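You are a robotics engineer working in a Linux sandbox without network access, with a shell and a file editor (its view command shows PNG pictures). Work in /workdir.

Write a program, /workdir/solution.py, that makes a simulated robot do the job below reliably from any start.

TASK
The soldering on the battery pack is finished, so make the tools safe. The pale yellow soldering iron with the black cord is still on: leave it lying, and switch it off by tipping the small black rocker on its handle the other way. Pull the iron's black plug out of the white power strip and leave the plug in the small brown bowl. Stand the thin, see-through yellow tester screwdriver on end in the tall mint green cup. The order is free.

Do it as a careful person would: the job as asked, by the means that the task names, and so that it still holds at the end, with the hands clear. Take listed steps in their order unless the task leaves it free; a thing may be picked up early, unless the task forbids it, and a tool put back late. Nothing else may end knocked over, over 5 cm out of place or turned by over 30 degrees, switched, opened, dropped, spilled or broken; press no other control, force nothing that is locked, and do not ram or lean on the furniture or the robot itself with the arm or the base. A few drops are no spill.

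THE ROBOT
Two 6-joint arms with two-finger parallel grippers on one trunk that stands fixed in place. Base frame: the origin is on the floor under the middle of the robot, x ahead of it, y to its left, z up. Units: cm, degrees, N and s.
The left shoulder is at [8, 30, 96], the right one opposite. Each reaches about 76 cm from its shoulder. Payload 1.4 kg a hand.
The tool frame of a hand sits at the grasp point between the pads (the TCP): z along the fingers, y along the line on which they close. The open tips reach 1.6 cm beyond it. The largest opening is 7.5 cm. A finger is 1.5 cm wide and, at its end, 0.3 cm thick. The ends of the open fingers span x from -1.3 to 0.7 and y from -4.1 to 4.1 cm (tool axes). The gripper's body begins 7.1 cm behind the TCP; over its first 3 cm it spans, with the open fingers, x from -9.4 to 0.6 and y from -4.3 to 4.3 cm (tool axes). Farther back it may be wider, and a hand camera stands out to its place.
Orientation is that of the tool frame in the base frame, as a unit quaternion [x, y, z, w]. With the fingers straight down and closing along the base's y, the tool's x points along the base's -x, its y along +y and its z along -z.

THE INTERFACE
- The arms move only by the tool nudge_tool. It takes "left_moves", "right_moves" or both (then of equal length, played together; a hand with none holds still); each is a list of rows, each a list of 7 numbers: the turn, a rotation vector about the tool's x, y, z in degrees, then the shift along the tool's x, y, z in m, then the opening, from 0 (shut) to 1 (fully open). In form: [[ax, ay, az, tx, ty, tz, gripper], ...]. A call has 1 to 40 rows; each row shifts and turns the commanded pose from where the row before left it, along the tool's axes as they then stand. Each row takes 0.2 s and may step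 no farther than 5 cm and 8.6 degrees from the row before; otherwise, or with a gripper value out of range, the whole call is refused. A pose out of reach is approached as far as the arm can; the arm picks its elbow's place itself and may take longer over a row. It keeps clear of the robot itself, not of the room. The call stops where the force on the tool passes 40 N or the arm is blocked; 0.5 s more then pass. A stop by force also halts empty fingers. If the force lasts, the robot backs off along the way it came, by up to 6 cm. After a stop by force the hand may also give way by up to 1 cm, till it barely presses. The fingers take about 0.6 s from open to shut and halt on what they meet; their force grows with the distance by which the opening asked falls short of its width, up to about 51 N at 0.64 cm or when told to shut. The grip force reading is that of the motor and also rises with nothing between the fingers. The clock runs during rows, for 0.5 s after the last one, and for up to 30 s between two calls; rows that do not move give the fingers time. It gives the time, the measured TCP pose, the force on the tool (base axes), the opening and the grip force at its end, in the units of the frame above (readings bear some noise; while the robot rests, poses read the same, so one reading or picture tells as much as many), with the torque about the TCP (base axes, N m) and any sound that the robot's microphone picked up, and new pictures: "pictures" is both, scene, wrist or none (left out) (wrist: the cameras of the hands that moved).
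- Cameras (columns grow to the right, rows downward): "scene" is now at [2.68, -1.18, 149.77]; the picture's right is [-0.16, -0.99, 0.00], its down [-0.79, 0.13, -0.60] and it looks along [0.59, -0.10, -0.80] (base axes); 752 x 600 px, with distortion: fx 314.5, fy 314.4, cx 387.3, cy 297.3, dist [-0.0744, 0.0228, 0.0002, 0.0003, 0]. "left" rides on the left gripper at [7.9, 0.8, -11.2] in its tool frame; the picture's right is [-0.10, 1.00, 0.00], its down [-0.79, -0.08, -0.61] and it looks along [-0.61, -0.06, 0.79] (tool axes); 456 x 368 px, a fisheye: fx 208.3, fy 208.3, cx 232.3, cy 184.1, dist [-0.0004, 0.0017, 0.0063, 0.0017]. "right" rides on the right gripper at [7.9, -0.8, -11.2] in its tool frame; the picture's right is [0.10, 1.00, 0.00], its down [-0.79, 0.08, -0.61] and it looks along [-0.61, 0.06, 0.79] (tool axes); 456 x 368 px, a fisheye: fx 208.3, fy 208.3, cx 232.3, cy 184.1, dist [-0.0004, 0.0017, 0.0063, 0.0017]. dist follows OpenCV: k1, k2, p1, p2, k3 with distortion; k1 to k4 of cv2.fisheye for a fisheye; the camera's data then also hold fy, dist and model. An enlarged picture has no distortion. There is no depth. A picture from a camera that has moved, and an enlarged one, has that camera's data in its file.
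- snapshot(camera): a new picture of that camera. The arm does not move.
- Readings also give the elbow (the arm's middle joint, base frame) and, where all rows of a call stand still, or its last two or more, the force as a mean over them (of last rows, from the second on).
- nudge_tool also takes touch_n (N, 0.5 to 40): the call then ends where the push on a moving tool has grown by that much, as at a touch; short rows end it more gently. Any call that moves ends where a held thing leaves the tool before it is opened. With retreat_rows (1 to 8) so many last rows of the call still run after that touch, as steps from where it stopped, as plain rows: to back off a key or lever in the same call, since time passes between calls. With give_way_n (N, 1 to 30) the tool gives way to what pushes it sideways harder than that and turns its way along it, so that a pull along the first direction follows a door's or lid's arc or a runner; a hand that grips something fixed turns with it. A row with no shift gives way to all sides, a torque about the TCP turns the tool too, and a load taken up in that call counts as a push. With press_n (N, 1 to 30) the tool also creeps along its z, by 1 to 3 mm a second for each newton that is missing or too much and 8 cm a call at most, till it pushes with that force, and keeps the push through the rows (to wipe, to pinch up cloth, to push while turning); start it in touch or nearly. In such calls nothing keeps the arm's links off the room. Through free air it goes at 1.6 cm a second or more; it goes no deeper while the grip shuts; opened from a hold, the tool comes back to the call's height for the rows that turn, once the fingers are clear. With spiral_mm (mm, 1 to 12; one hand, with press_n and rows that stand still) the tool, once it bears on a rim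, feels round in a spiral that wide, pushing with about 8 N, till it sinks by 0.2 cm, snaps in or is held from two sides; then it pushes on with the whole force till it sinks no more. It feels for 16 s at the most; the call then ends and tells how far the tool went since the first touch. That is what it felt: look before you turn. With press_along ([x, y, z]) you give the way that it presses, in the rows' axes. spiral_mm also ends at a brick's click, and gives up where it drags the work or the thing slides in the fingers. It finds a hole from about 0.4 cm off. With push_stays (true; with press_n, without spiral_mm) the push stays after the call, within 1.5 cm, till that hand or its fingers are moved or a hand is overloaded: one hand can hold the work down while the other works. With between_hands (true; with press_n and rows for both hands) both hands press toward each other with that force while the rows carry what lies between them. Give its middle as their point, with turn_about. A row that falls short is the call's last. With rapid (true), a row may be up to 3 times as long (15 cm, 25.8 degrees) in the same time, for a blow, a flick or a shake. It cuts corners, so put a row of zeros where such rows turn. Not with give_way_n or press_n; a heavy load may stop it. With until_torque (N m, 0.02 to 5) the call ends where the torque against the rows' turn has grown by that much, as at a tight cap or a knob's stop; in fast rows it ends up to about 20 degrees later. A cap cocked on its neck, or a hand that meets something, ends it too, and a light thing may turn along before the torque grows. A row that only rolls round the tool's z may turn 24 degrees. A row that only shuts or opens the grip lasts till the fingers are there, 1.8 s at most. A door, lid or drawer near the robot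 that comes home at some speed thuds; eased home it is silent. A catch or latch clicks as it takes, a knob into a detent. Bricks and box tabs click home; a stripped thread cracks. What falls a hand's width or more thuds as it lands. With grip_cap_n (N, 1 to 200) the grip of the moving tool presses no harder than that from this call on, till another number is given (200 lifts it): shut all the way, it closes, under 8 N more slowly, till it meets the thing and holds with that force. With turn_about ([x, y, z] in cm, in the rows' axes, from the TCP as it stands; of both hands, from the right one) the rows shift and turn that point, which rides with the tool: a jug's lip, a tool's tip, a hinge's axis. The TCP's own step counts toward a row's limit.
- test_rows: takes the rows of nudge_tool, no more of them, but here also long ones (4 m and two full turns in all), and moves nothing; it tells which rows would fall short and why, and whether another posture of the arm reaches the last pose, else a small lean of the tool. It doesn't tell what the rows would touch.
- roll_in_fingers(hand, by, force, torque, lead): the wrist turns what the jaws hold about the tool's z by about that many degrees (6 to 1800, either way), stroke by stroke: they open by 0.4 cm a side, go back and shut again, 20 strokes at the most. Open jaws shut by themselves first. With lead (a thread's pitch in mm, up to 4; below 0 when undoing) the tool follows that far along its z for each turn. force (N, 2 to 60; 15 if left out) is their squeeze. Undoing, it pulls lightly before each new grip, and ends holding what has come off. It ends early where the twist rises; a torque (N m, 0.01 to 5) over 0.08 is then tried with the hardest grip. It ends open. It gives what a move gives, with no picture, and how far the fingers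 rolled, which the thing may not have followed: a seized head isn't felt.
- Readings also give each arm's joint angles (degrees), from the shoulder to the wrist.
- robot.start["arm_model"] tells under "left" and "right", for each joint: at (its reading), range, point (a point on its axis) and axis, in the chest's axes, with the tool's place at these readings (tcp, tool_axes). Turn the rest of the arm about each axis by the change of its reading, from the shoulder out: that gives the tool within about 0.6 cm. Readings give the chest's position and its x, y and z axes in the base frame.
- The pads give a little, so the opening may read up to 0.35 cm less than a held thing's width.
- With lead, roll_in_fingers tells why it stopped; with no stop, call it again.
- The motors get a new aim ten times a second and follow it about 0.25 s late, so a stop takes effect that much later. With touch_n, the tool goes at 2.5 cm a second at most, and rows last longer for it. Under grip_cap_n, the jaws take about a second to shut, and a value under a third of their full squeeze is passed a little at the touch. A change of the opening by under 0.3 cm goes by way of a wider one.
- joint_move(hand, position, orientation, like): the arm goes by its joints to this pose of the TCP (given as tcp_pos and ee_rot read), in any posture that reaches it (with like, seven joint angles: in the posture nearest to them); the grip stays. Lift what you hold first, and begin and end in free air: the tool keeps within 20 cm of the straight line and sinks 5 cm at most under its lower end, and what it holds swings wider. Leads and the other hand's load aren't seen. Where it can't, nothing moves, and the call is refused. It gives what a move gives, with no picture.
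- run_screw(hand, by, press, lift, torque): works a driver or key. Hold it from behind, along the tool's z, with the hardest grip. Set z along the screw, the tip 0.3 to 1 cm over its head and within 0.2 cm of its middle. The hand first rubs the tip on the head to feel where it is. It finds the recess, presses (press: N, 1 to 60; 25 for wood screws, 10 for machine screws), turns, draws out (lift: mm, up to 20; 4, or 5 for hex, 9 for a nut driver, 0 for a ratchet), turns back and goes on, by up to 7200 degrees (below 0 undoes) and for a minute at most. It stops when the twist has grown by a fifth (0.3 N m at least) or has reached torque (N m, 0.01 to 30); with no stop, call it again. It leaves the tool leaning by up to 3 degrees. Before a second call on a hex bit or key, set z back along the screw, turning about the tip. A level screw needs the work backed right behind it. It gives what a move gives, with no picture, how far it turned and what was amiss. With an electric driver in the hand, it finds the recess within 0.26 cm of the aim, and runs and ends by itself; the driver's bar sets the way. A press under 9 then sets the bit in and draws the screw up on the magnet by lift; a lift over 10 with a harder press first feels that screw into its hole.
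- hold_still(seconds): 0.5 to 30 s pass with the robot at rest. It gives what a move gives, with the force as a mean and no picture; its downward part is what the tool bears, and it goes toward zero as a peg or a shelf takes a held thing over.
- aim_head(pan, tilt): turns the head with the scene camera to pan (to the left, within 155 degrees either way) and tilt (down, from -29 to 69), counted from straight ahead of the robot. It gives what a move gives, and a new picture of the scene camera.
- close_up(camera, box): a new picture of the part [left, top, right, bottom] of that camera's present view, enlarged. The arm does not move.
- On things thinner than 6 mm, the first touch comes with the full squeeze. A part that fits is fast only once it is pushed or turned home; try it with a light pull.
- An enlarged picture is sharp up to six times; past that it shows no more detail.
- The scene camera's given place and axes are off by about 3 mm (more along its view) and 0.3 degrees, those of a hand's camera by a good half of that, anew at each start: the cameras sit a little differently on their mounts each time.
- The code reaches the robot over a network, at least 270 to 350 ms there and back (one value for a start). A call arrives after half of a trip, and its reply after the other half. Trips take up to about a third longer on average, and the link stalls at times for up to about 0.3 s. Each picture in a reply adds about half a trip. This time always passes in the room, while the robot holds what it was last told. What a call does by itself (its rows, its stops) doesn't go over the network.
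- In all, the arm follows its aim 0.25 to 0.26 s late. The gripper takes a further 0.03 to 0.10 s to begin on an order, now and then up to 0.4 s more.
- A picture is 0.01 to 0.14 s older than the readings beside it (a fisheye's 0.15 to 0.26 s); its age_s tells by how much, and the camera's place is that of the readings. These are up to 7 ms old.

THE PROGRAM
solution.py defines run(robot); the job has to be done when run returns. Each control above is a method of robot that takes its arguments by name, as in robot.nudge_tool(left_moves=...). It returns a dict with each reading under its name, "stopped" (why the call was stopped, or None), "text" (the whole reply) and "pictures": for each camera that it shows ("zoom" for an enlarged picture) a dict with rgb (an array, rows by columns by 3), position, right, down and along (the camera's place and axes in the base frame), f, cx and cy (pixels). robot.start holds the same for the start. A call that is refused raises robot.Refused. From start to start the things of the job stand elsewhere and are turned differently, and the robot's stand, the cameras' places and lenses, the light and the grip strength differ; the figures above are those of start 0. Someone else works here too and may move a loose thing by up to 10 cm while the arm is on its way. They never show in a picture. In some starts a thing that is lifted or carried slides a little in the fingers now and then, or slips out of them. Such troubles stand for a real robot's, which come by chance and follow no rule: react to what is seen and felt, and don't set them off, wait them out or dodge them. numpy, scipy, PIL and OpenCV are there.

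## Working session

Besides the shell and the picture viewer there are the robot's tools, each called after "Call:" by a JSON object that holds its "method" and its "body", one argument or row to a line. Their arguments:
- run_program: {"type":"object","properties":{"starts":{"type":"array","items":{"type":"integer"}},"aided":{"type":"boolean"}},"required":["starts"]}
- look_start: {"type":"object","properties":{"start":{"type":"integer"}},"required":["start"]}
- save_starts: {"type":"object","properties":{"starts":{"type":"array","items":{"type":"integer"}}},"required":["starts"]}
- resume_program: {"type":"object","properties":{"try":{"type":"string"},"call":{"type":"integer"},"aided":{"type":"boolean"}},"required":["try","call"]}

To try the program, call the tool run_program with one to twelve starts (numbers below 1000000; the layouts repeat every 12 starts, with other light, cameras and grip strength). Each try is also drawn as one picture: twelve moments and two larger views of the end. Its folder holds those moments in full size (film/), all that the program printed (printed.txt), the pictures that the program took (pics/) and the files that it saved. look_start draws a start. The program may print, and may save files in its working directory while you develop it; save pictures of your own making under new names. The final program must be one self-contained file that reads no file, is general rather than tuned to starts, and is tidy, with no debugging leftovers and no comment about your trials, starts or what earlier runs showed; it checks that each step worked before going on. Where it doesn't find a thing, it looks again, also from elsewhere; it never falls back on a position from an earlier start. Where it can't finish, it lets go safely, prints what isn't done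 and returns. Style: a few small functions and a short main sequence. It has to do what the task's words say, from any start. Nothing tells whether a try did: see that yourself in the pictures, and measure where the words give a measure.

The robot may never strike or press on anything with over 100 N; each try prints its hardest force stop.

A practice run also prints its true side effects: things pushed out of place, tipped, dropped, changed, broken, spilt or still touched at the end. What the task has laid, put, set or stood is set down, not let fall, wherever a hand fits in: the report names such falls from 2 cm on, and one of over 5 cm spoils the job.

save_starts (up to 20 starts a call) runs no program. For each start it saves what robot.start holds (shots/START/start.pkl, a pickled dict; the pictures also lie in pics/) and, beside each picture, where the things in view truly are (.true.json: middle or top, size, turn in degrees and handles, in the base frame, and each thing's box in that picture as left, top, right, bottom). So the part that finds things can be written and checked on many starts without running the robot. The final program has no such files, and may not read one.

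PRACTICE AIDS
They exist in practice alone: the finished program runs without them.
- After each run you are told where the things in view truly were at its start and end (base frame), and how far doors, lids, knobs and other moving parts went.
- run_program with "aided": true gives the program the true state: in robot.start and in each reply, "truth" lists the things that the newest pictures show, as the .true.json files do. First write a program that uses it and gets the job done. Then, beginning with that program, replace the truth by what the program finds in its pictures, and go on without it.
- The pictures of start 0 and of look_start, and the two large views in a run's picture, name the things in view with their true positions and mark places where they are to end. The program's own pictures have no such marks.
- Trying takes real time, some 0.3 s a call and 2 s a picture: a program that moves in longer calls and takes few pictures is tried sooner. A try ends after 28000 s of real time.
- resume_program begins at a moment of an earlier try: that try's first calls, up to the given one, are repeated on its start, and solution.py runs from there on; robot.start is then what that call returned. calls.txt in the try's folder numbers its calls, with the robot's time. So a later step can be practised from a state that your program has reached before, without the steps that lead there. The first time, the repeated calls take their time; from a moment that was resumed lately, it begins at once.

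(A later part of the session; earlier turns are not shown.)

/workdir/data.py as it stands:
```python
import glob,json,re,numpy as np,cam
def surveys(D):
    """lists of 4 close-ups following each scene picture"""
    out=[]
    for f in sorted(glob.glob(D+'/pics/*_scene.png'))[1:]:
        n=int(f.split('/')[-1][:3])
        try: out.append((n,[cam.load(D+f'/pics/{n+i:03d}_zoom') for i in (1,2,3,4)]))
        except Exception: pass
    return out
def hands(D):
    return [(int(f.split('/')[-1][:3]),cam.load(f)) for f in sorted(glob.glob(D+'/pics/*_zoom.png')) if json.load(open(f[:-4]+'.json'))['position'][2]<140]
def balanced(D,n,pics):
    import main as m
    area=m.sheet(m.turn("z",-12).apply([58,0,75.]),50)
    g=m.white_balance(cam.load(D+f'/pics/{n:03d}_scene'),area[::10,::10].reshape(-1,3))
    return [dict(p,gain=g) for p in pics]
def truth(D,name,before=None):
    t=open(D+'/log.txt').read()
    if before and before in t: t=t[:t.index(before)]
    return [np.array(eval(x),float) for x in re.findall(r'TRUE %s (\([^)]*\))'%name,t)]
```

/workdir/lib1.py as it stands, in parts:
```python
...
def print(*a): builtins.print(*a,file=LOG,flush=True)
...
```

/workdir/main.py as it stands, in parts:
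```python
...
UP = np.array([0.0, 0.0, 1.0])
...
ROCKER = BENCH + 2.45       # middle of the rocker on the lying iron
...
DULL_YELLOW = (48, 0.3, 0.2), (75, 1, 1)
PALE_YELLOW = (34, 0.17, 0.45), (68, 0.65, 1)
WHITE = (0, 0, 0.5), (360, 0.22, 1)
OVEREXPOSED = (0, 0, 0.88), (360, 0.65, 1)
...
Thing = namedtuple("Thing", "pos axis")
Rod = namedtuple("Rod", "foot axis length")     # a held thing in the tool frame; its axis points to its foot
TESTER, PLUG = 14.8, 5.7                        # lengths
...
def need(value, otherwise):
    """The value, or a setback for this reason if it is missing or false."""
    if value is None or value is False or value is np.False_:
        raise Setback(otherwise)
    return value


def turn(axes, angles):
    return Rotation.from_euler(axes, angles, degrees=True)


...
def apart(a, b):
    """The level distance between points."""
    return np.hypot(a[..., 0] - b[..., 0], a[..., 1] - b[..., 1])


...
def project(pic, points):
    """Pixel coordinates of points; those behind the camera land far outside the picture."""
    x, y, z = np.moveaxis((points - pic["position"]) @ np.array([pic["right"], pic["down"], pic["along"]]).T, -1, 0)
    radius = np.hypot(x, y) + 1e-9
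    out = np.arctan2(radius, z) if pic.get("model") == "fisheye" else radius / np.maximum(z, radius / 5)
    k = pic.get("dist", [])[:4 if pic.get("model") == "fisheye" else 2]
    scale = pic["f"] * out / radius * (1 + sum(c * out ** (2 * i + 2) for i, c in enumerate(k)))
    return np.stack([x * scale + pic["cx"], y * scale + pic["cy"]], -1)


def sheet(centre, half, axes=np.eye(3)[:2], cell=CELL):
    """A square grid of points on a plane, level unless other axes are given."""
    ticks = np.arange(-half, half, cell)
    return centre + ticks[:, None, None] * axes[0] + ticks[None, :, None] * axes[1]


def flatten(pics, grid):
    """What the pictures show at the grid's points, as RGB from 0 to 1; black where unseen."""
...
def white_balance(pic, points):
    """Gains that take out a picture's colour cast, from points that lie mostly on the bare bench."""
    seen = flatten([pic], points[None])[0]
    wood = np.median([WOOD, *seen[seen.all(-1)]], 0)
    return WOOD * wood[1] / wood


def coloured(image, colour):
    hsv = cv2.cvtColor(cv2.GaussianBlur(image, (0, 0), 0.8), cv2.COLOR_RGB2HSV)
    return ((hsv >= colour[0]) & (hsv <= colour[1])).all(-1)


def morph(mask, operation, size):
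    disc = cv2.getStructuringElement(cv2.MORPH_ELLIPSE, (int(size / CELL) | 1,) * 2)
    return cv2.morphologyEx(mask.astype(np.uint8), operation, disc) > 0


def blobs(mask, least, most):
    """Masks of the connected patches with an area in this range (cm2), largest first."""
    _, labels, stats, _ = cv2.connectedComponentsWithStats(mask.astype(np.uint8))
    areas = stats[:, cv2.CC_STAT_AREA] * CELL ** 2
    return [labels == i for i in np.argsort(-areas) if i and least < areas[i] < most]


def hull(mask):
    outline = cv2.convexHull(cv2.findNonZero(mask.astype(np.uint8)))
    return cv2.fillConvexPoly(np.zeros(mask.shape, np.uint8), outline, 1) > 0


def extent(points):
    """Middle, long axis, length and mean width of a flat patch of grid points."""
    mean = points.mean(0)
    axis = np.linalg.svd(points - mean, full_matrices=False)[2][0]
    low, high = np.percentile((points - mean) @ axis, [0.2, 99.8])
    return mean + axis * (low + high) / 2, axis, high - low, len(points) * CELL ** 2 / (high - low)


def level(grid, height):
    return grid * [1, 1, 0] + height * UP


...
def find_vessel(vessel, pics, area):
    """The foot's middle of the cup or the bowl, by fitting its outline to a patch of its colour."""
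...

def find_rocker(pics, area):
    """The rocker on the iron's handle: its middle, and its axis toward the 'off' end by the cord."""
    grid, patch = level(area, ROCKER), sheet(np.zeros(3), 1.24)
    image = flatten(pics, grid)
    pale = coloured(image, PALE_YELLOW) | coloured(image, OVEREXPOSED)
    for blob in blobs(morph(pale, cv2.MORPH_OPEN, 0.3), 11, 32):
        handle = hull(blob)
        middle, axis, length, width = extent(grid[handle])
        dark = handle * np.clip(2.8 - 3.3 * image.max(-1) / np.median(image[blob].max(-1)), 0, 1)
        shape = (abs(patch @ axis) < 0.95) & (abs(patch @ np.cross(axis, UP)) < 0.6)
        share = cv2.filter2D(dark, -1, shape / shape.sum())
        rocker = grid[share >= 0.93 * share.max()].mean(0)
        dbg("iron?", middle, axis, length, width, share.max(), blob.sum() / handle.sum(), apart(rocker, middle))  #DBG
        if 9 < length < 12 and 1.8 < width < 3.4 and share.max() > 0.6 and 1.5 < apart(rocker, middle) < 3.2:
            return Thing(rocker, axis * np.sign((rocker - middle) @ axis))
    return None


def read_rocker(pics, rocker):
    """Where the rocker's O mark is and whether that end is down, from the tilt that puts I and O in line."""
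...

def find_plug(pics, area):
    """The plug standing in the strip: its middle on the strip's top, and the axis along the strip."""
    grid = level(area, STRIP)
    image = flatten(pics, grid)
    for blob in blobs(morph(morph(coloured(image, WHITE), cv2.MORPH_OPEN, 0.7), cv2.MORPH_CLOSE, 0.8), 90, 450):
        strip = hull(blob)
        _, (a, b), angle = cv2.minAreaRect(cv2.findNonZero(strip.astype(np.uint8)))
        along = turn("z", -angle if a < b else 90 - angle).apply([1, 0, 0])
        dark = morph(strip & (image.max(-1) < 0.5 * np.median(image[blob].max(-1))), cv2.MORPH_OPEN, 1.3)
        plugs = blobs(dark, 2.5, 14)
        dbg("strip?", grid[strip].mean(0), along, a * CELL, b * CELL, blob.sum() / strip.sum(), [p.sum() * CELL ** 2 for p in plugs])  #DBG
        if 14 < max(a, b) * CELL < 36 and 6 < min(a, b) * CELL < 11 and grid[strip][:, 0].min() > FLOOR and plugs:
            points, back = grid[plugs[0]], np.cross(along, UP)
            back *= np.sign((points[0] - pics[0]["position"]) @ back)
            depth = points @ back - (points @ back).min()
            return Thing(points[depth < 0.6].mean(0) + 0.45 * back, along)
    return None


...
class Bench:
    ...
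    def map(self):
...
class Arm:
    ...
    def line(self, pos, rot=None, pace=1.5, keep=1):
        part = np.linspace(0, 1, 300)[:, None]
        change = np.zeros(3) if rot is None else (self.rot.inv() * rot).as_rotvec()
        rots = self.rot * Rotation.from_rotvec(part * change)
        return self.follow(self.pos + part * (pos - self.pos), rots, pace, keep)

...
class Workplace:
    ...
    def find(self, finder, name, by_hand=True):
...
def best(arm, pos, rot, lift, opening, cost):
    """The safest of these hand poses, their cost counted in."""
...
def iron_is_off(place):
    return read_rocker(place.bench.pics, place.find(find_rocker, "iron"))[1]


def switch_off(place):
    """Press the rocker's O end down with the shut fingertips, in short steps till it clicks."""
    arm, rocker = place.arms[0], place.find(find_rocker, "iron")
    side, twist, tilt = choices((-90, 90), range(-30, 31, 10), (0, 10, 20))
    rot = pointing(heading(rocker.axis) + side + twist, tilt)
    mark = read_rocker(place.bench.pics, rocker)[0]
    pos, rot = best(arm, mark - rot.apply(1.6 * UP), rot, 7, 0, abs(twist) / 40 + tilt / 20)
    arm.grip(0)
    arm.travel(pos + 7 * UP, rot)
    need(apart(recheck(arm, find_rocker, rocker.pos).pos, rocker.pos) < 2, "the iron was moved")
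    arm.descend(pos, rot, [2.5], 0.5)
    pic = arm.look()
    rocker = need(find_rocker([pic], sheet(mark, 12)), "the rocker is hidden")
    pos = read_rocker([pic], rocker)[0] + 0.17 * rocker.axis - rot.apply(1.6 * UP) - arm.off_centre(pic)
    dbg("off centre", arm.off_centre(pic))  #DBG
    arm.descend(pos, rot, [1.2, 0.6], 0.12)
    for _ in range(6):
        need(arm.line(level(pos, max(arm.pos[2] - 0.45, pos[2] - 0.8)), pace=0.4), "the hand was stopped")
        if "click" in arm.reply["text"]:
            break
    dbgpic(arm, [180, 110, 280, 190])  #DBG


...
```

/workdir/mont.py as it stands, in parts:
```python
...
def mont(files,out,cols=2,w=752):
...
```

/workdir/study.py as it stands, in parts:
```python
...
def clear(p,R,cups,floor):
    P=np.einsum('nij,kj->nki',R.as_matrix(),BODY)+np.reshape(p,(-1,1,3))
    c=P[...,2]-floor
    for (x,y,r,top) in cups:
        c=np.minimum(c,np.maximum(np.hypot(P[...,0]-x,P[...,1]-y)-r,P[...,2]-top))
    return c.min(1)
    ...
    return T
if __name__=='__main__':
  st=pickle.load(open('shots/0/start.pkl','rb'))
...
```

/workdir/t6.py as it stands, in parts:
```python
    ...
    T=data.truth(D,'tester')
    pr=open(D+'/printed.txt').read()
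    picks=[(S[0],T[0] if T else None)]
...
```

View /workdir/pics/a.png

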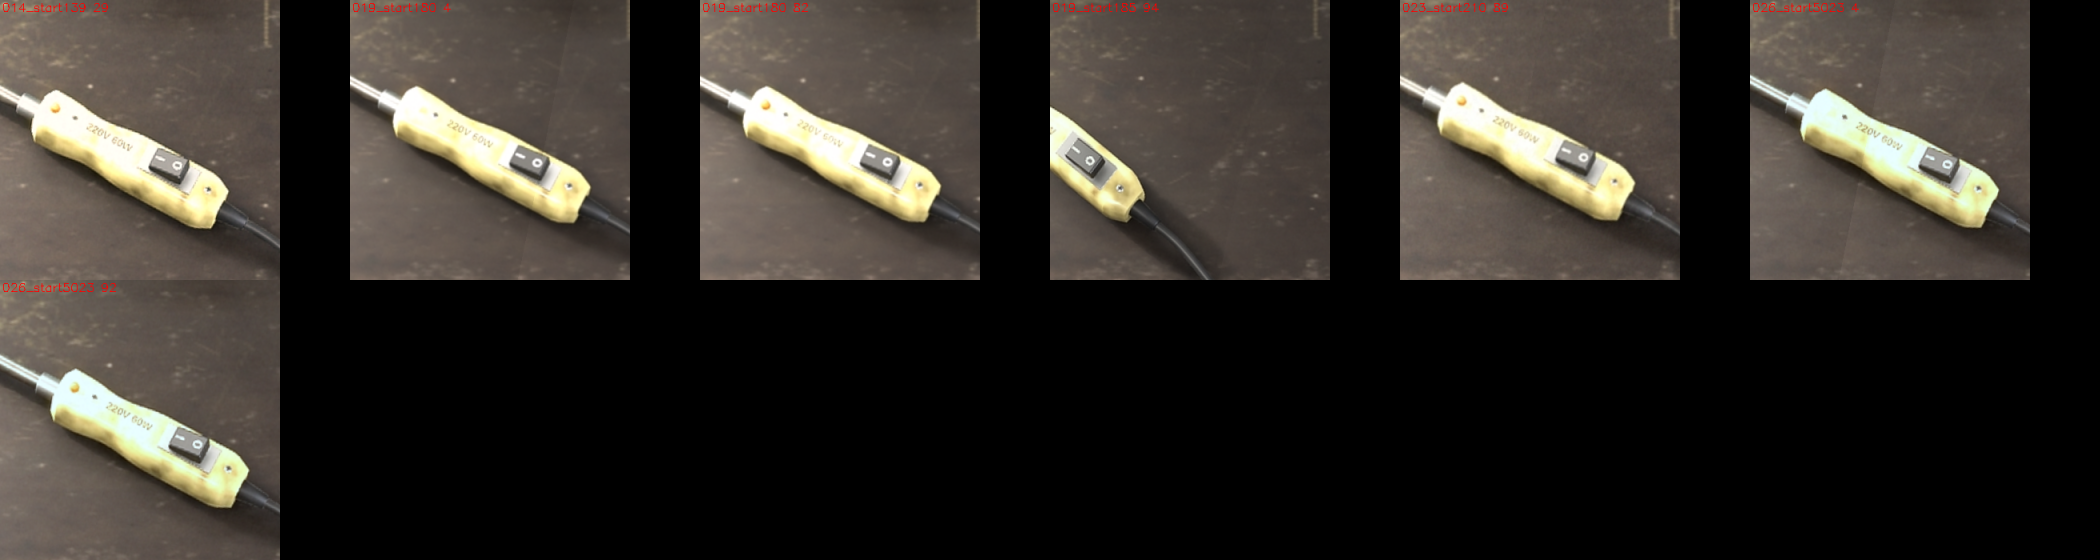

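```bash
cd /workdir && python3 - <<'E'
s=open('main.py').read()
def rep(a,b,n=1):
    global s
    assert s.count(a)==n,(a,s.count(a))
    s=s.replace(a,b)
i,j=s.index('def find_rocker('),s.index('def find_plug(')
s=s[:i]+'''def read_rocker(pics, middle, axis):
    """The rocker, if its I and O marks show there; the tilt that puts them in line tells which end is down."""
    y, x = np.mgrid[-14:15, -31:32] * 0.025
    marks = (abs(np.hypot(x - 0.47, y) - 0.17) < 0.06) | (abs(x + 0.47) < 0.25) & (abs(y) < 0.06)
    marks, fits = cv2.GaussianBlur(marks.astype(np.float32), (0, 0), 2), []
    for rise in (0.21, -0.21):
        grid = sheet(middle + 0.2 * UP, 1.6, [np.cross(axis, UP), axis + rise * UP], 0.025)
        scores = cv2.matchTemplate(flatten(pics, grid).mean(-1), marks, cv2.TM_CCOEFF_NORMED)
        _, score, _, (j, i) = cv2.minMaxLoc(scores)
        fits.append((score, Rocker(grid[i + 14, j + 50], axis, rise < 0)))
    dbg("marks", [round(fit[0], 2) for fit in fits], middle)  #DBG
    score, rocker = max(fits, key=lambda fit: fit[0])
    return rocker if score > 0.68 else None


def find_rocker(pics, area):
    """The rocker, a dark patch on the iron's pale handle, toward the cord from its middle."""
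    grid, patch = level(area, ROCKER), sheet(np.zeros(3), 1.24)
    image = flatten(pics, grid)
    pale = coloured(image, PALE_YELLOW)
    pale |= morph(pale | coloured(image, OVEREXPOSED), cv2.MORPH_OPEN, 0.9)
    for blob in blobs(morph(pale, cv2.MORPH_OPEN, 0.3), 11, 32):
        handle = hull(blob)
        middle, axis, length, width = extent(grid[handle])
        dark = handle * np.clip(2.8 - 3.3 * image.max(-1) / np.median(image[blob].max(-1)), 0, 1)
        shape = (abs(patch @ axis) < 0.95) & (abs(patch @ np.cross(axis, UP)) < 0.6)
        share = cv2.filter2D(dark, -1, shape / shape.sum())
        spot = grid[share >= 0.93 * share.max()].mean(0)
        dbg("iron?", middle, axis, length, width, share.max(), blob.sum() / handle.sum(), apart(spot, middle))  #DBG
        if 8 < length < 13 and 1.8 < width < 3.4 and 1 < apart(spot, middle) < 3.5:
            rocker = read_rocker(pics, spot, axis * np.sign((spot - middle) @ axis))
            if rocker:
                return rocker
    return None


'''+s[j:]
rep('''Rod = namedtuple("Rod", "foot axis length")     # a held''','''Rocker = namedtuple("Rocker", "pos axis off")   # its O mark, the way from I to O, whether O is down
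Rod = namedtuple("Rod", "foot axis length")     # a held''')
rep('''    return read_rocker(place.bench.pics, place.find(find_rocker, "iron"))[1]
''','''    return place.find(find_rocker, "iron").off
''')
rep('''    mark = read_rocker(place.bench.pics, rocker)[0]
    pos, rot = best(arm, mark - rot''','''    pos, rot = best(arm, rocker.pos - rot''')
rep('''    rocker = need(find_rocker([pic], sheet(mark, 12)), "the rocker is hidden")
    pos = read_rocker([pic], rocker)[0] + 0.17''','''    rocker = need(find_rocker([pic], sheet(rocker.pos, 12)), "the rocker is hidden")
    pos = rocker.pos + 0.17''')
open('main.py','w').write(s)
E
cat > rk.py <<'E'
# rocker finder on all saved surveys and hand pictures, with changed exposure
import data, main as m, numpy as np, glob, sys, cv2, mont, re, pickle, os
from multiprocessing import Pool
np.set_printoptions(precision=2,suppress=True,linewidth=200)
LOG=[]
m.dbg=lambda *a: LOG.append(a); m.dbgimg=lambda *a:None
cv2.setNumThreads(1)
SW={0:(35.5,-6.4),1:(30.5,-6.4),2:(35.5,-6.4),3:(35.5,-6.4),4:(35.5,-1.4),5:(35.5,-6.4),6:(40.5,-11.4),7:(40.5,-11.4),8:(30.5,-6.4),9:(40.5,-6.4),10:(35.5,-6.4),11:(35.5,-1.4)}
area=m.sheet(m.turn("z",-12).apply([58,0,75.]),50)
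def runs():
    return [D for D in sorted(glob.glob('runs/*')) if int(D[5:8])>=13 and int(D[5:8]) not in (20,21,24,25)]
def true(D): return np.r_[SW[int(D.split('start')[1])%12],77.45]
def expose(pics,k): return [dict(p,rgb=np.clip(p['rgb']*np.float32(k),0,255).astype(np.uint8)) for p in pics]
K=[float(x) for x in sys.argv[2:]] or [1]
def work(D):
    out=[]; V=[]
    if sys.argv[1]=='hand':
        near=m.sheet(true(D),20)
        for n,p in data.hands(D):
            ahead=p['position']+p['along']*(p['position'][2]-77)/-p['along'][2]
            if p['f']<450 and m.apart(ahead,true(D))<9 and n<22 and p['position'][2]<101:
                V.append((n,[dict(p,gain=m.white_balance(p,near[::10,::10].reshape(-1,3)))],near))
    else:
        S=data.surveys(D)
        V=[(n,data.balanced(D,n,pics),area if sys.argv[1]=='all' else m.sheet(true(D),20)) for n,pics in ([S[0],S[-1]] if S else [])]
    for n,pics0,ar in V:
      for k in K:
        pics=expose(pics0,k); LOG.clear()
        r=m.find_rocker(pics,ar)
        sc=[a[1] for a in LOG if a[0]=='marks']
        err=None if r is None else m.apart(r.pos,true(D))
        im=(np.clip(m.flatten(pics,m.sheet(true(D)+[1,2,0],8,cell=0.05))[::-1,::-1,::-1],0,1)*255).astype(np.uint8)
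        out.append((D,n,k,err,sc,im,r and r.off,[np.array(a[3:]) for a in LOG if a[0]=='iron?' and m.apart(a[1],true(D))<6]))
    return out
if __name__=='__main__':
    R=[x for o in Pool(2).map(work,runs()) for x in o]; ims=[]
    for D,n,k,err,sc,im,off,c in R:
        if err is None or err>(3.5 if sys.argv[1]=='hand' else 1.5) or max(sc[-1])<0.78 or abs(sc[-1][0]-sc[-1][1])<0.12 or (n<22 and off):
            print(D[5:],n,k,err and round(err,2),sc,off,c); im=im.copy(); cv2.putText(im,f'{D[5:]} {n} {k}',(2,14),0,0.5,(0,0,255)); ims.append(im)
    print(len(R),len(ims),'best false',max([max(s) for x in R for s in (x[4][:-1] if x[3] is not None else [])],default=0))
    if ims: mont.mont(ims[:18],'pics/a.png',6,320)
E
python3 rk.py all; python3 rk.py hand
```

```text
019_start185 94 1 None [] None []
192 1 best false 0.53
78 0 best false 0.36
```

```bash
cd /workdir && python3 rk.py hand 0.7 1.2 1.4 | cut -c1-170 | tail -22; cp pics/a.png pics/b.png; python3 rk.py near 0.7 1.15 1.3 | cut -c1-170 | tail -32
```

```text
013_start130 18 0.7 None [] None []
015_start145 18 1.2 None [[0.58, 0.61]] None [array([10.31,  3.3 ,  0.99,  0.72,  2.95])]
015_start145 18 1.4 None [] None [array([10.48,  3.47,  0.88,  0.72,  1.73])]
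015_start147 18 1.4 None [[0.62, 0.65]] None [array([10.3 ,  3.26,  0.92,  0.7 ,  2.56])]
015_start149 16 1.4 None [] None [array([10.59,  3.42,  1.  ,  0.71,  2.66])]
015_start151 14 0.7 0.28 [[0.9, 0.87]] False [array([9.57, 1.99, 0.87, 0.58, 2.01])]
022_start196 16 0.7 None [] None [array([7.12, 2.14, 0.34, 0.77, 2.83])]
022_start196 18 0.7 None [] None []
022_start203 18 1.2 None [] None [array([11.14,  3.49,  1.  ,  0.71,  2.8 ])]
022_start203 18 1.4 None [] None [array([10.92,  3.94,  0.93,  0.68,  2.39])]
026_start5016 18 0.7 None [] None []
026_start5017 18 0.7 None [] None [array([6.93, 2.08, 0.45, 0.77, 2.67])]
026_start5019 16 0.7 1.88 [[0.94, 0.87]] False [array([9.75, 2.09, 0.91, 0.55, 2.11])]
026_start5021 16 0.7 None [] None []
026_start5021 18 0.7 None [] None []
026_start5024 16 0.7 None [] None [array([6.94, 2.15, 0.41, 0.78, 2.81])]
234 16 best false 0
017_start160 4 0.7 None [] None []
017_start160 72 0.7 None [] None []
017_start166 76 0.7 0.66 [[0.8, 0.71]] False [array([9.94, 2.06, 0.86, 0.55, 1.97])]
018_start176 4 0.7 None [] None []
018_start176 107 0.7 None [] None []
018_start178 4 0.7 None [] None [array([7.99, 2.1 , 0.6 , 0.67, 2.73])]
018_start178 76 0.7 None [] None [array([7.94, 2.19, 0.63, 0.67, 2.74])]
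018_start179 6 0.7 None [] None []
018_start179 81 0.7 None [] None []
019_start180 4 0.7 0.46 [[0.88, 0.77]] False [array([10.03,  2.2 ,  0.85,  0.55,  1.93])]
019_start180 82 0.7 0.46 [[0.86, 0.78]] False [array([10.04,  2.15,  0.78,  0.53,  1.96])]
019_start184 4 0.7 None [] None []
019_start184 97 0.7 None [] None [array([7.96, 2.14, 0.66, 0.68, 2.72])]
019_start185 94 0.7 None [] None []
019_start185 94 1.15 None [] None []
019_start185 94 1.3 None [] None []
022_start195 4 0.7 None [] None []
022_start195 109 0.7 None [] None [array([7.94, 2.1 , 0.56, 0.68, 2.78])]
022_start200 4 0.7 None [] None [array([7.97, 2.22, 0.75, 0.68, 2.7 ])]
022_start202 4 0.7 None [] None []
022_start202 114 0.7 None [] None [array([7.96, 2.11, 0.57, 0.68, 2.8 ])]
023_start207 4 0.7 None [] None []
023_start207 94 0.7 None [] None [array([7.95, 2.09, 0.57, 0.69, 2.74])]
023_start215 117 0.7 None [] None []
026_start5017 129 0.7 None [] None [array([8.  , 2.13, 0.64, 0.71, 2.66])]
026_start5023 4 0.7 None [[0.42, 0.44]] None []
026_start5023 92 0.7 None [] None []
026_start5025 4 0.7 None [] None []
026_start5025 134 0.7 None [] None []
026_start5026 100 0.7 None [] None []
026_start5027 4 0.7 None [] None [array([7.99, 2.16, 0.66, 0.69, 2.75])]
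576 37 best false 0.48
```

View /workdir/pics/b.png

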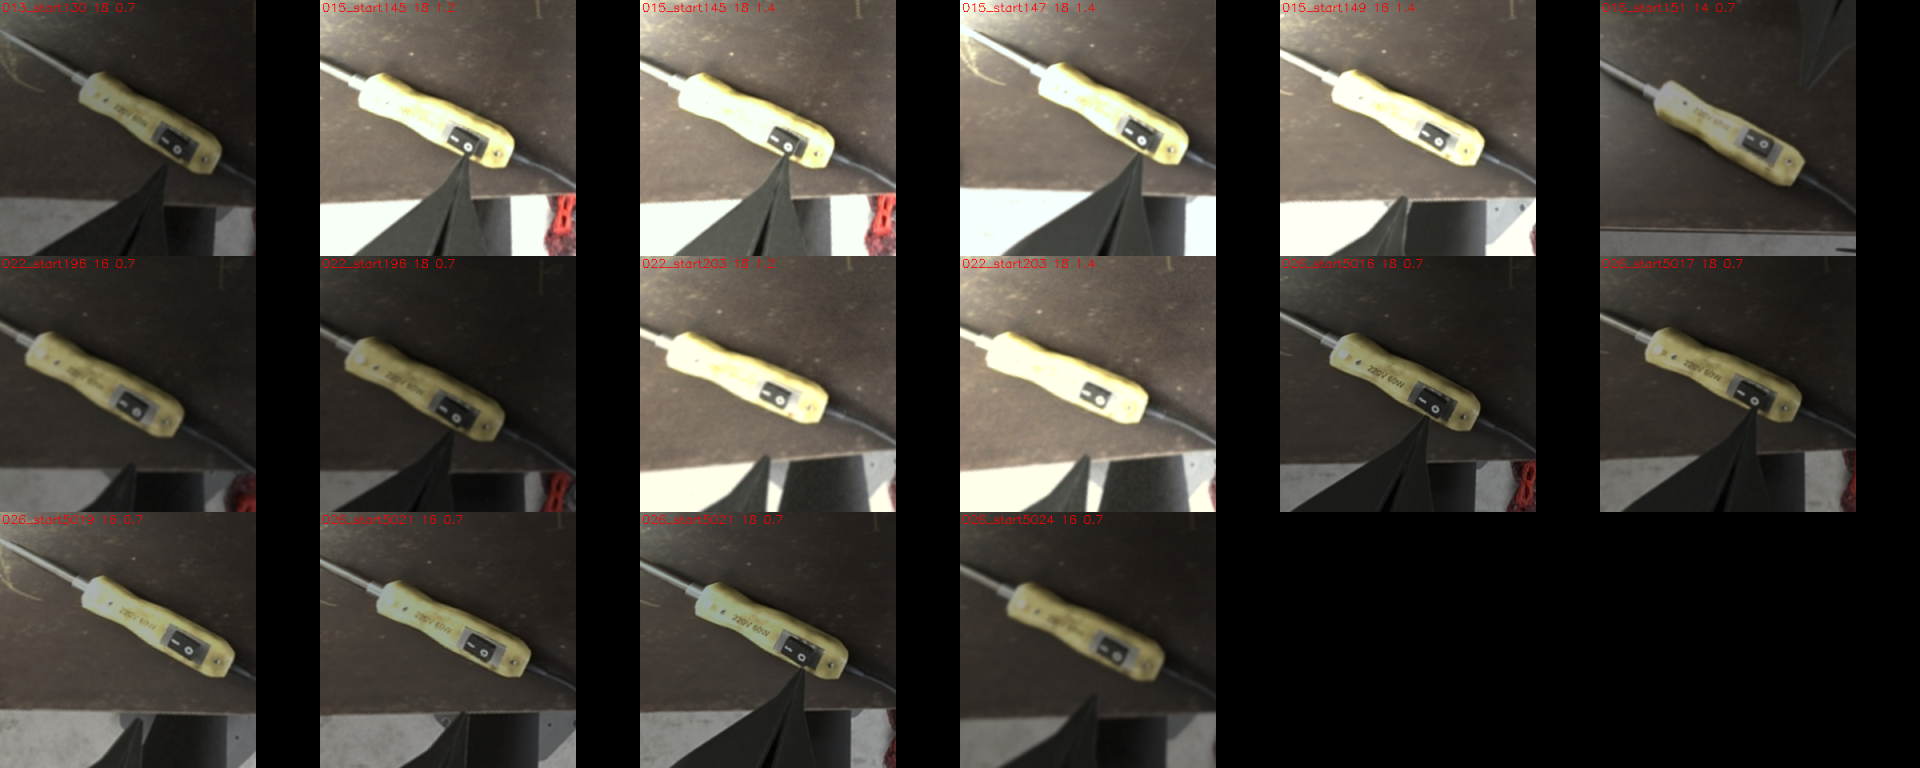

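```bash
cd /workdir && python3 - <<'E'
s=open('main.py').read()
def rep(a,b,n=1):
    global s
    assert s.count(a)==n,(a,s.count(a))
    s=s.replace(a,b)
i,j=s.index('def read_rocker('),s.index('def find_plug(')
s=s[:i]+'''def read_rocker(pics, middle, axis):
    """How well the I and O marks fit there, and the rocker, for either tilt: the true one puts them in line."""
    y, x = np.mgrid[-14:15, -31:32] * 0.025
    marks = (abs(np.hypot(x - 0.47, y) - 0.17) < 0.06) | (abs(x + 0.47) < 0.25) & (abs(y) < 0.06)
    marks = cv2.GaussianBlur(marks.astype(np.float32), (0, 0), 2)
    for rise in (0.21, -0.21):
        grid = sheet(middle + 0.2 * UP, 1.6, [np.cross(axis, UP), axis + rise * UP], 0.025)
        scores = cv2.matchTemplate(flatten(pics, grid).mean(-1), marks, cv2.TM_CCOEFF_NORMED)
        _, score, _, (j, i) = cv2.minMaxLoc(scores)
        dbg("marks", score, rise < 0, middle)  #DBG
        yield score, Rocker(grid[i + 14, j + 50], axis, rise < 0)


def find_rocker(pics, area):
    """The rocker: a dark patch with I and O on the iron's pale handle, toward the cord from its middle."""
    grid, patch, fits = level(area, ROCKER), sheet(np.zeros(3), 1.24), [(0.68, None)]
    image = flatten(pics, grid)
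    pale, bright = coloured(image, PALE_YELLOW), image.max(-1)
    pale |= morph(pale | coloured(image, OVEREXPOSED), cv2.MORPH_OPEN, 0.9)
    for least in (0.25, 0.45, 0.7):
        for blob in blobs(morph(pale & (bright > least), cv2.MORPH_OPEN, 0.3), 11, 32):
            handle = hull(blob)
            middle, axis, length, width = extent(grid[handle])
            dbg("iron?", middle, axis, length, width, least)  #DBG
            if 8 < length < 13 and 1.8 < width < 3.4:
                dark = handle * np.clip(2.8 - 3.3 * bright / np.median(bright[blob]), 0, 1)
                shape = (abs(patch @ axis) < 0.95) & (abs(patch @ np.cross(axis, UP)) < 0.6)
                share = cv2.filter2D(dark, -1, shape / shape.sum())
                spot = grid[share >= 0.93 * share.max()].mean(0)
                fits += read_rocker(pics, spot, axis if (spot - middle) @ axis > 0 else -axis)
    return max(fits, key=lambda fit: fit[0])[1]


'''+s[j:]
rep("PALE_YELLOW = (34, 0.17, 0.45), (68, 0.65, 1)","PALE_YELLOW = (34, 0.17, 0.25), (75, 0.65, 1)")
rep('''    rocker = need(find_rocker([pic], sheet(rocker.pos, 12)), "the rocker is hidden")
''','''    rocker = find_rocker([pic], sheet(rocker.pos, 12)) or rocker
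''')
open('main.py','w').write(s)
t=open('rk.py').read()
t=t.replace("sc=[a[1] for a in LOG if a[0]=='marks']","""M=[a for a in LOG if a[0]=='marks']; near=lambda a:m.apart(a[3],true(D))<6
        sc=[[round(max([a[1] for a in M if not near(a)],default=0),2)],[round(max([a[1] for a in M if near(a) and a[2]==o],default=0),2) for o in (False,True)]]""")
open('rk.py','w').write(t)
E
python3 rk.py hand 0.7 1 1.2 1.4 | cut -c1-170 | tail -22; cp pics/a.png pics/b.png; time python3 rk.py near 0.7 1.3 | cut -c1-170 | tail -22
```

```text
015_start151 14 0.7 0.29 [[0], [0.9, 0.89]] False [array([9.82, 2.37, 0.25]), array([9.63, 2.03, 0.45])]
312 1 best false 0.66
014_start139 4 1.3 0.45 [[0.45], [0.69, 0.45]] False [array([10.54,  2.94,  0.25]), array([10.5 ,  2.89,  0.45]), array([10.49,  2.73,  0.7 ])]
014_start139 29 0.7 0.41 [[0.43], [0.77, 0.67]] False [array([10.12,  1.96,  0.25]), array([10.01,  1.83,  0.45])]
014_start139 29 1.3 None [[0], [0.67, 0.46]] None [array([10.66,  3.03,  0.25]), array([10.65,  2.92,  0.45]), array([10.49,  2.74,  0.7 ])]
019_start180 82 0.7 0.46 [[0], [0.86, 0.8]] False [array([10.17,  2.46,  0.25]), array([10.03,  2.17,  0.45])]
019_start185 94 0.7 None [[0], [0, 0]] None []
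019_start185 94 1.3 None [[0], [0, 0]] None []
026_start5023 4 0.7 None [[0.49], [0, 0]] None []
026_start5023 92 0.7 None [[0], [0, 0]] None []
384 8 best false 0.61
real	1m35.322s
user	2m53.842s
sys	0m4.600s
```

```bash
cd /workdir && time python3 rk.py all | cut -c1-170 | tail -22
```

```text
019_start185 94 1 6.95 [[0.83], [0, 0]] False []
192 1 best false 0.83
real	2m21.038s
user	4m8.970s
sys	0m6.886s
```

```bash
cd /workdir && cat > st.py <<'E'
# the other finders under changed exposure
import data, main as m, numpy as np, glob, sys, cv2, mont, re
from multiprocessing import Pool
from functools import partial
np.set_printoptions(precision=2,suppress=True,linewidth=200)
LOG=[]
m.dbg=lambda *a: LOG.append(a); m.dbgimg=lambda *a:None
cv2.setNumThreads(1)
L=[[(69.5,-40.5),(61.3,-20.1),(54.3,-7.7),(47.3,8.1)],[(64.5,-40.5),(57.7,-29.6),(46.7,-10.6),(41.3,9.4)],[(69.5,-40.5),(55.2,-32.5),(55,-11.6),(46.3,9.4)],[(69.5,-40.5),(69.2,-29.9),(54.5,-17.6),(46.3,9.4)],[(69.5,-35.5),(67.6,-21.4),(56.2,-2.5),(46.3,14.4)],[(69.5,-40.5),(56.8,-24),(59.8,-11.5),(46.3,9.4)],[(74.5,-45.5),(74,-36.5),(61.6,-22.5),(53.3,5.5)],[(74.5,-45.5),(63.7,-31.9),(59.7,-11.4),(51.3,4.4)],[(64.5,-40.5),(59.2,-27.6),(54,-15.7),(41.3,9.4)],[(74.5,-40.5),(58.7,-32.1),(63.6,-7.8),(51.3,9.4)],[(69.5,-40.5),(64.9,-31.5),(57.1,-7.8),(47.8,6.8)],[(69.5,-35.5),(55.4,-17.9),(62,-2.2),(47.6,14.3)]]
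F=[('plug',m.find_plug),('bowl',partial(m.find_vessel,m.BOWL)),('cup',partial(m.find_vessel,m.CUP)),('tester',m.find_tester)]
area=m.sheet(m.turn("z",-12).apply([58,0,75.]),50)
def runs(): return [D for D in sorted(glob.glob('runs/*')) if int(D[5:8])>=13 and int(D[5:8]) not in (20,21,24,25)]
def expose(pics,k): return [dict(p,rgb=np.clip(p['rgb']*np.float32(k),0,255).astype(np.uint8)) for p in pics]
which=sys.argv[1].split(','); K=[float(x) for x in sys.argv[2:]] or [1]
def crop(pics,c,z,t):
    im=(np.clip(m.flatten(pics,m.sheet(np.r_[c[:2],z],12,cell=0.075))[::-1,::-1,::-1],0,1)*255).astype(np.uint8).copy(); cv2.putText(im,t,(2,14),0,0.5,(0,0,255)); return im
def work(D):
    out=[]; S=data.surveys(D); T=np.array(L[int(D.split('start')[1])%12])
    for k in K:
        pics=expose(data.balanced(D,*S[0]),k)
        for (name,f),t in zip(F,T):
            if name not in which: continue
            LOG.clear(); r=f(pics,area); p=r.pos if isinstance(r,m.Thing) else r
            e=None if r is None else m.apart(p,t)
            if e is None or e>1.4 or (name=='tester' and r.axis[1]<0.9): out.append((f'{D[5:]} {name} {k} {e} {[a[1:] for a in LOG][:2]}',crop(pics,t,78,f'{D[9:]} {name} {k}')))
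        if 'end' in which:
            P=open(D+'/printed.txt').read(); last=expose(data.balanced(D,*S[-1]),k)
            for name,v,check,key in (('bowl',m.BOWL,m.plug_in_bowl,'Done: leaving'),('cup',m.CUP,m.tester_in_cup,'Done: standing')):
                t=T[1 if name=='bowl' else 2]
                for ps,want in [(pics,False)]+[(last,True)]*(key in P):
                    c=m.find_vessel(v,ps,m.sheet(np.r_[t,75],22)); LOG.clear()
                    if c is None or check(ps,c)!=want: out.append((f'{D[5:]} in {name} {k} want {want} {c} {LOG}',crop(ps,t,78,f'{D[9:]} in {name} {k}')))
    return out
if __name__=='__main__':
    R=[x for o in Pool(2).map(work,runs()) for x in o]
    for t,_ in R: print(re.sub(r'np.float\d+|array|\s+(?=\s)','',t)[:190])
    print(len(runs()),'runs',len(R),'bad')
    if R: mont.mont([im for _,im in R][:18],'pics/a.png',6,320)
E
time python3 st.py plug,bowl,cup,tester 0.8 1 1.2
```

```text
multiprocessing.pool.RemoteTraceback: 
"""
Traceback (most recent call last):
  File "/workdir/st.py", line 20, in work
    pics=expose(data.balanced(D,*S[0]),k)
                                 ~^^^
IndexError: list index out of range
"""

The above exception was the direct cause of the following exception:

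Traceback (most recent call last):
  File "/workdir/st.py", line 35, in <module>
    R=[x for o in Pool(2).map(work,runs()) for x in o]
                  ~~~~~~~~~~~^^^^^^^^^^^^^
IndexError: list index out of range

real	5m25.620s
user	9m44.412s
sys	0m20.687s
```

```bash
cd /workdir && python3 - <<'E'
t=open('st.py').read()
t=t.replace("    for k in K:\n        pics=expose","    for k in K if S else []:\n        pics=expose")
open('st.py','w').write(t)
E
time python3 st.py plug,bowl,cup,tester 0.8 1 1.2
```

```text
014_start139 cup 1.2 None [(9.2, [[0.42, 73.82, -2.84], [0.42, 73.82, -2.84], [0.37, 60.35, -11.15]])]
014_start140 plug 0.8 1.4240744887127745 [(([ 64.02, -49.49, 78.1 ]), ([ 0., -1., 0.]), 8.32, 26.16, (0.8763226313561884), [(8.281600000000001)])]
014_start140 plug 1.0 1.4240744887127745 [(([ 64.04, -49.12, 78.1 ]), ([ 0., -1., 0.]), 8.48, 26.240000000000002, (0.915466790524849), [(8.192)])]
014_start140 plug 1.2 1.4558061860982139 [(([ 20.9 , -15.95, 78.1 ]), ([0., 1., 0.]), 65.5282275390625, 5.5680224609375, (0.9691712013394725), []), (([ 64.04, -49.08, 78.1 ]), ([ 0., -1., 0.
014_start142 plug 0.8 1.447647907368841 [(([ 69.43, -49.88, 78.1 ]), ([ 0., -1., 0.]), 8.48, 24.8, (0.8996349805220699), [(8.377600000000001)])]
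014_start142 plug 1.0 1.4681414504768826 [(([ 23.39, -22.42, 78.1 ]), ([ 0., -1., 0.]), 9.92, 44.88, (0.8917252064561741), []), (([ 69.35, -49.02, 78.1 ]), ([0., 1., 0.]), 26.5599951171875, 
014_start142 plug 1.2 1.4681414504768826 [(([ 69.36, -49.02, 78.1 ]), ([0., 1., 0.]), 26.6399951171875, 8.719998779296875, (0.9213209344014341), [(8.2432)])]
015_start151 plug 0.8 1.9038081834511804 [(([ 74.43, -51.6 , 78.1 ]), ([ 0.01, -1. , 0. ]), 8.8783056640625, 21.3883251953125, (0.9311046010684129), [(8.5568)])]
015_start151 bowl 0.8 1.4797136643219153 [(2.7, [[0.92, 64.8, -32.89], [0.92, 64.8, -32.89]])]
015_start151 plug 1.0 1.904131626711561 [(([47.65, 12.21, 78.1 ]), ([0.86, 0.51, 0. ]), 25.87571044921875, 15.366273193359376, (0.6648384227690484), [(8.8704), (8.288)]), (([ 74.43, -51.53, 
015_start151 bowl 1.0 1.4298843178229097 [(2.7, [[0.94, 64.74, -32.88], [0.94, 64.74, -32.88]])]
015_start151 plug 1.2 1.9276550842638227 [(([49.91, 12.17, 78.1 ]), ([0.85, 0.52, 0. ]), 33.3658447265625, 18.762044677734377, (0.6132122529897039), [(7.7952), (4.6912)]), (([ 74.41, -51.49,
018_start175 plug 0.8 1.5338789622422078 [(([ 73.51, -51.68, 78.1 ]), ([0., 1., 0.]), 21.1199951171875, 8.719998779296875, (0.9381857572157384), [(8.416)])]
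018_start175 plug 1.0 1.5338789622422078 [(([47.69, 12.25, 78.1 ]), ([0.87, 0.5 , 0. ]), 26.8907275390625, 15.836754150390625, (0.6853235329557779), [(9.3568), (7.936)]), (([ 73.46, -51.6 , 
018_start175 plug 1.2 1.5594362649570188 [(([48.96, 11.65, 78.1 ]), ([0.84, 0.54, 0. ]), 35.9892919921875, 19.669638671875, (0.6146899811185776), [(7.436800000000001)]), (([ 73.48, -51.58, 7
018_start179 plug 1.0 1.4026716074862726 [(([42.59, 20.1 , 78.1 ]), ([0.23, 0.97, 0. ]), 25.01522216796875, 16.720792236328126, (0.7418990744731063), [(9.2416), (8.5248)]), (([ 68.96, -45.41
019_start180 cup 1.2 None [(9.2, [[0.41, 54.02, -7.9], [0.41, 54.02, -7.9], [0.4, 69.03, 1.37]])]
97 runs 17 bad
real	5m52.320s
user	10m33.979s
sys	0m19.107s
```

```bash
cd /workdir && cat > t14.py <<'E'
import data, main as m, numpy as np, cv2, mont, sys
sys.argv=['',''];import st
ims=[]
for D in ('runs/014_start139','runs/019_start180','runs/026_start5023','runs/019_start187'):
    S=data.surveys(D); t=np.array(st.L[int(D.split('start')[1])%12][2]); g=m.sheet(np.r_[t-[4,0],84.2],10)
    row=[]
    for k in (1,1.05,1.1,1.15,1.2,1.3,1.4):
        pics=st.expose(data.balanced(D,*S[0]),k); st.LOG.clear(); m.find_vessel(m.CUP,pics,m.sheet(np.r_[t,75],22)); row.append(st.LOG[0][2][0][0] if st.LOG[0][2] else 0)
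        if k in (1,1.2):
            im=m.flatten(pics,g); ims+=[(x[::-1,::-1,::-1]*255).astype(np.uint8) for x in (im,np.dstack([m.coloured(im,m.MINT)]*3)*1.)]
    print(D,row,pics[0]['gain'])
mont.mont(ims,'pics/a.png',8,250)
E
python3 t14.py
```

```text
runs/014_start139 [0.92, 0.91, 0.41, 0.41, 0.42, 0.44, 0.44] [1.1  1.   0.97]
runs/019_start180 [0.94, 0.93, 0.91, 0.88, 0.41, 0.42, 0.43] [1.03 1.   1.  ]
runs/026_start5023 [0.95, 0.94, 0.92, 0.9, 0.87, 0.42, 0.44] [0.92 1.   1.07]
runs/019_start187 [0.93, 0.93, 0.92, 0.9, 0.88, 0.41, 0.43] [1.02 1.   0.96]
```

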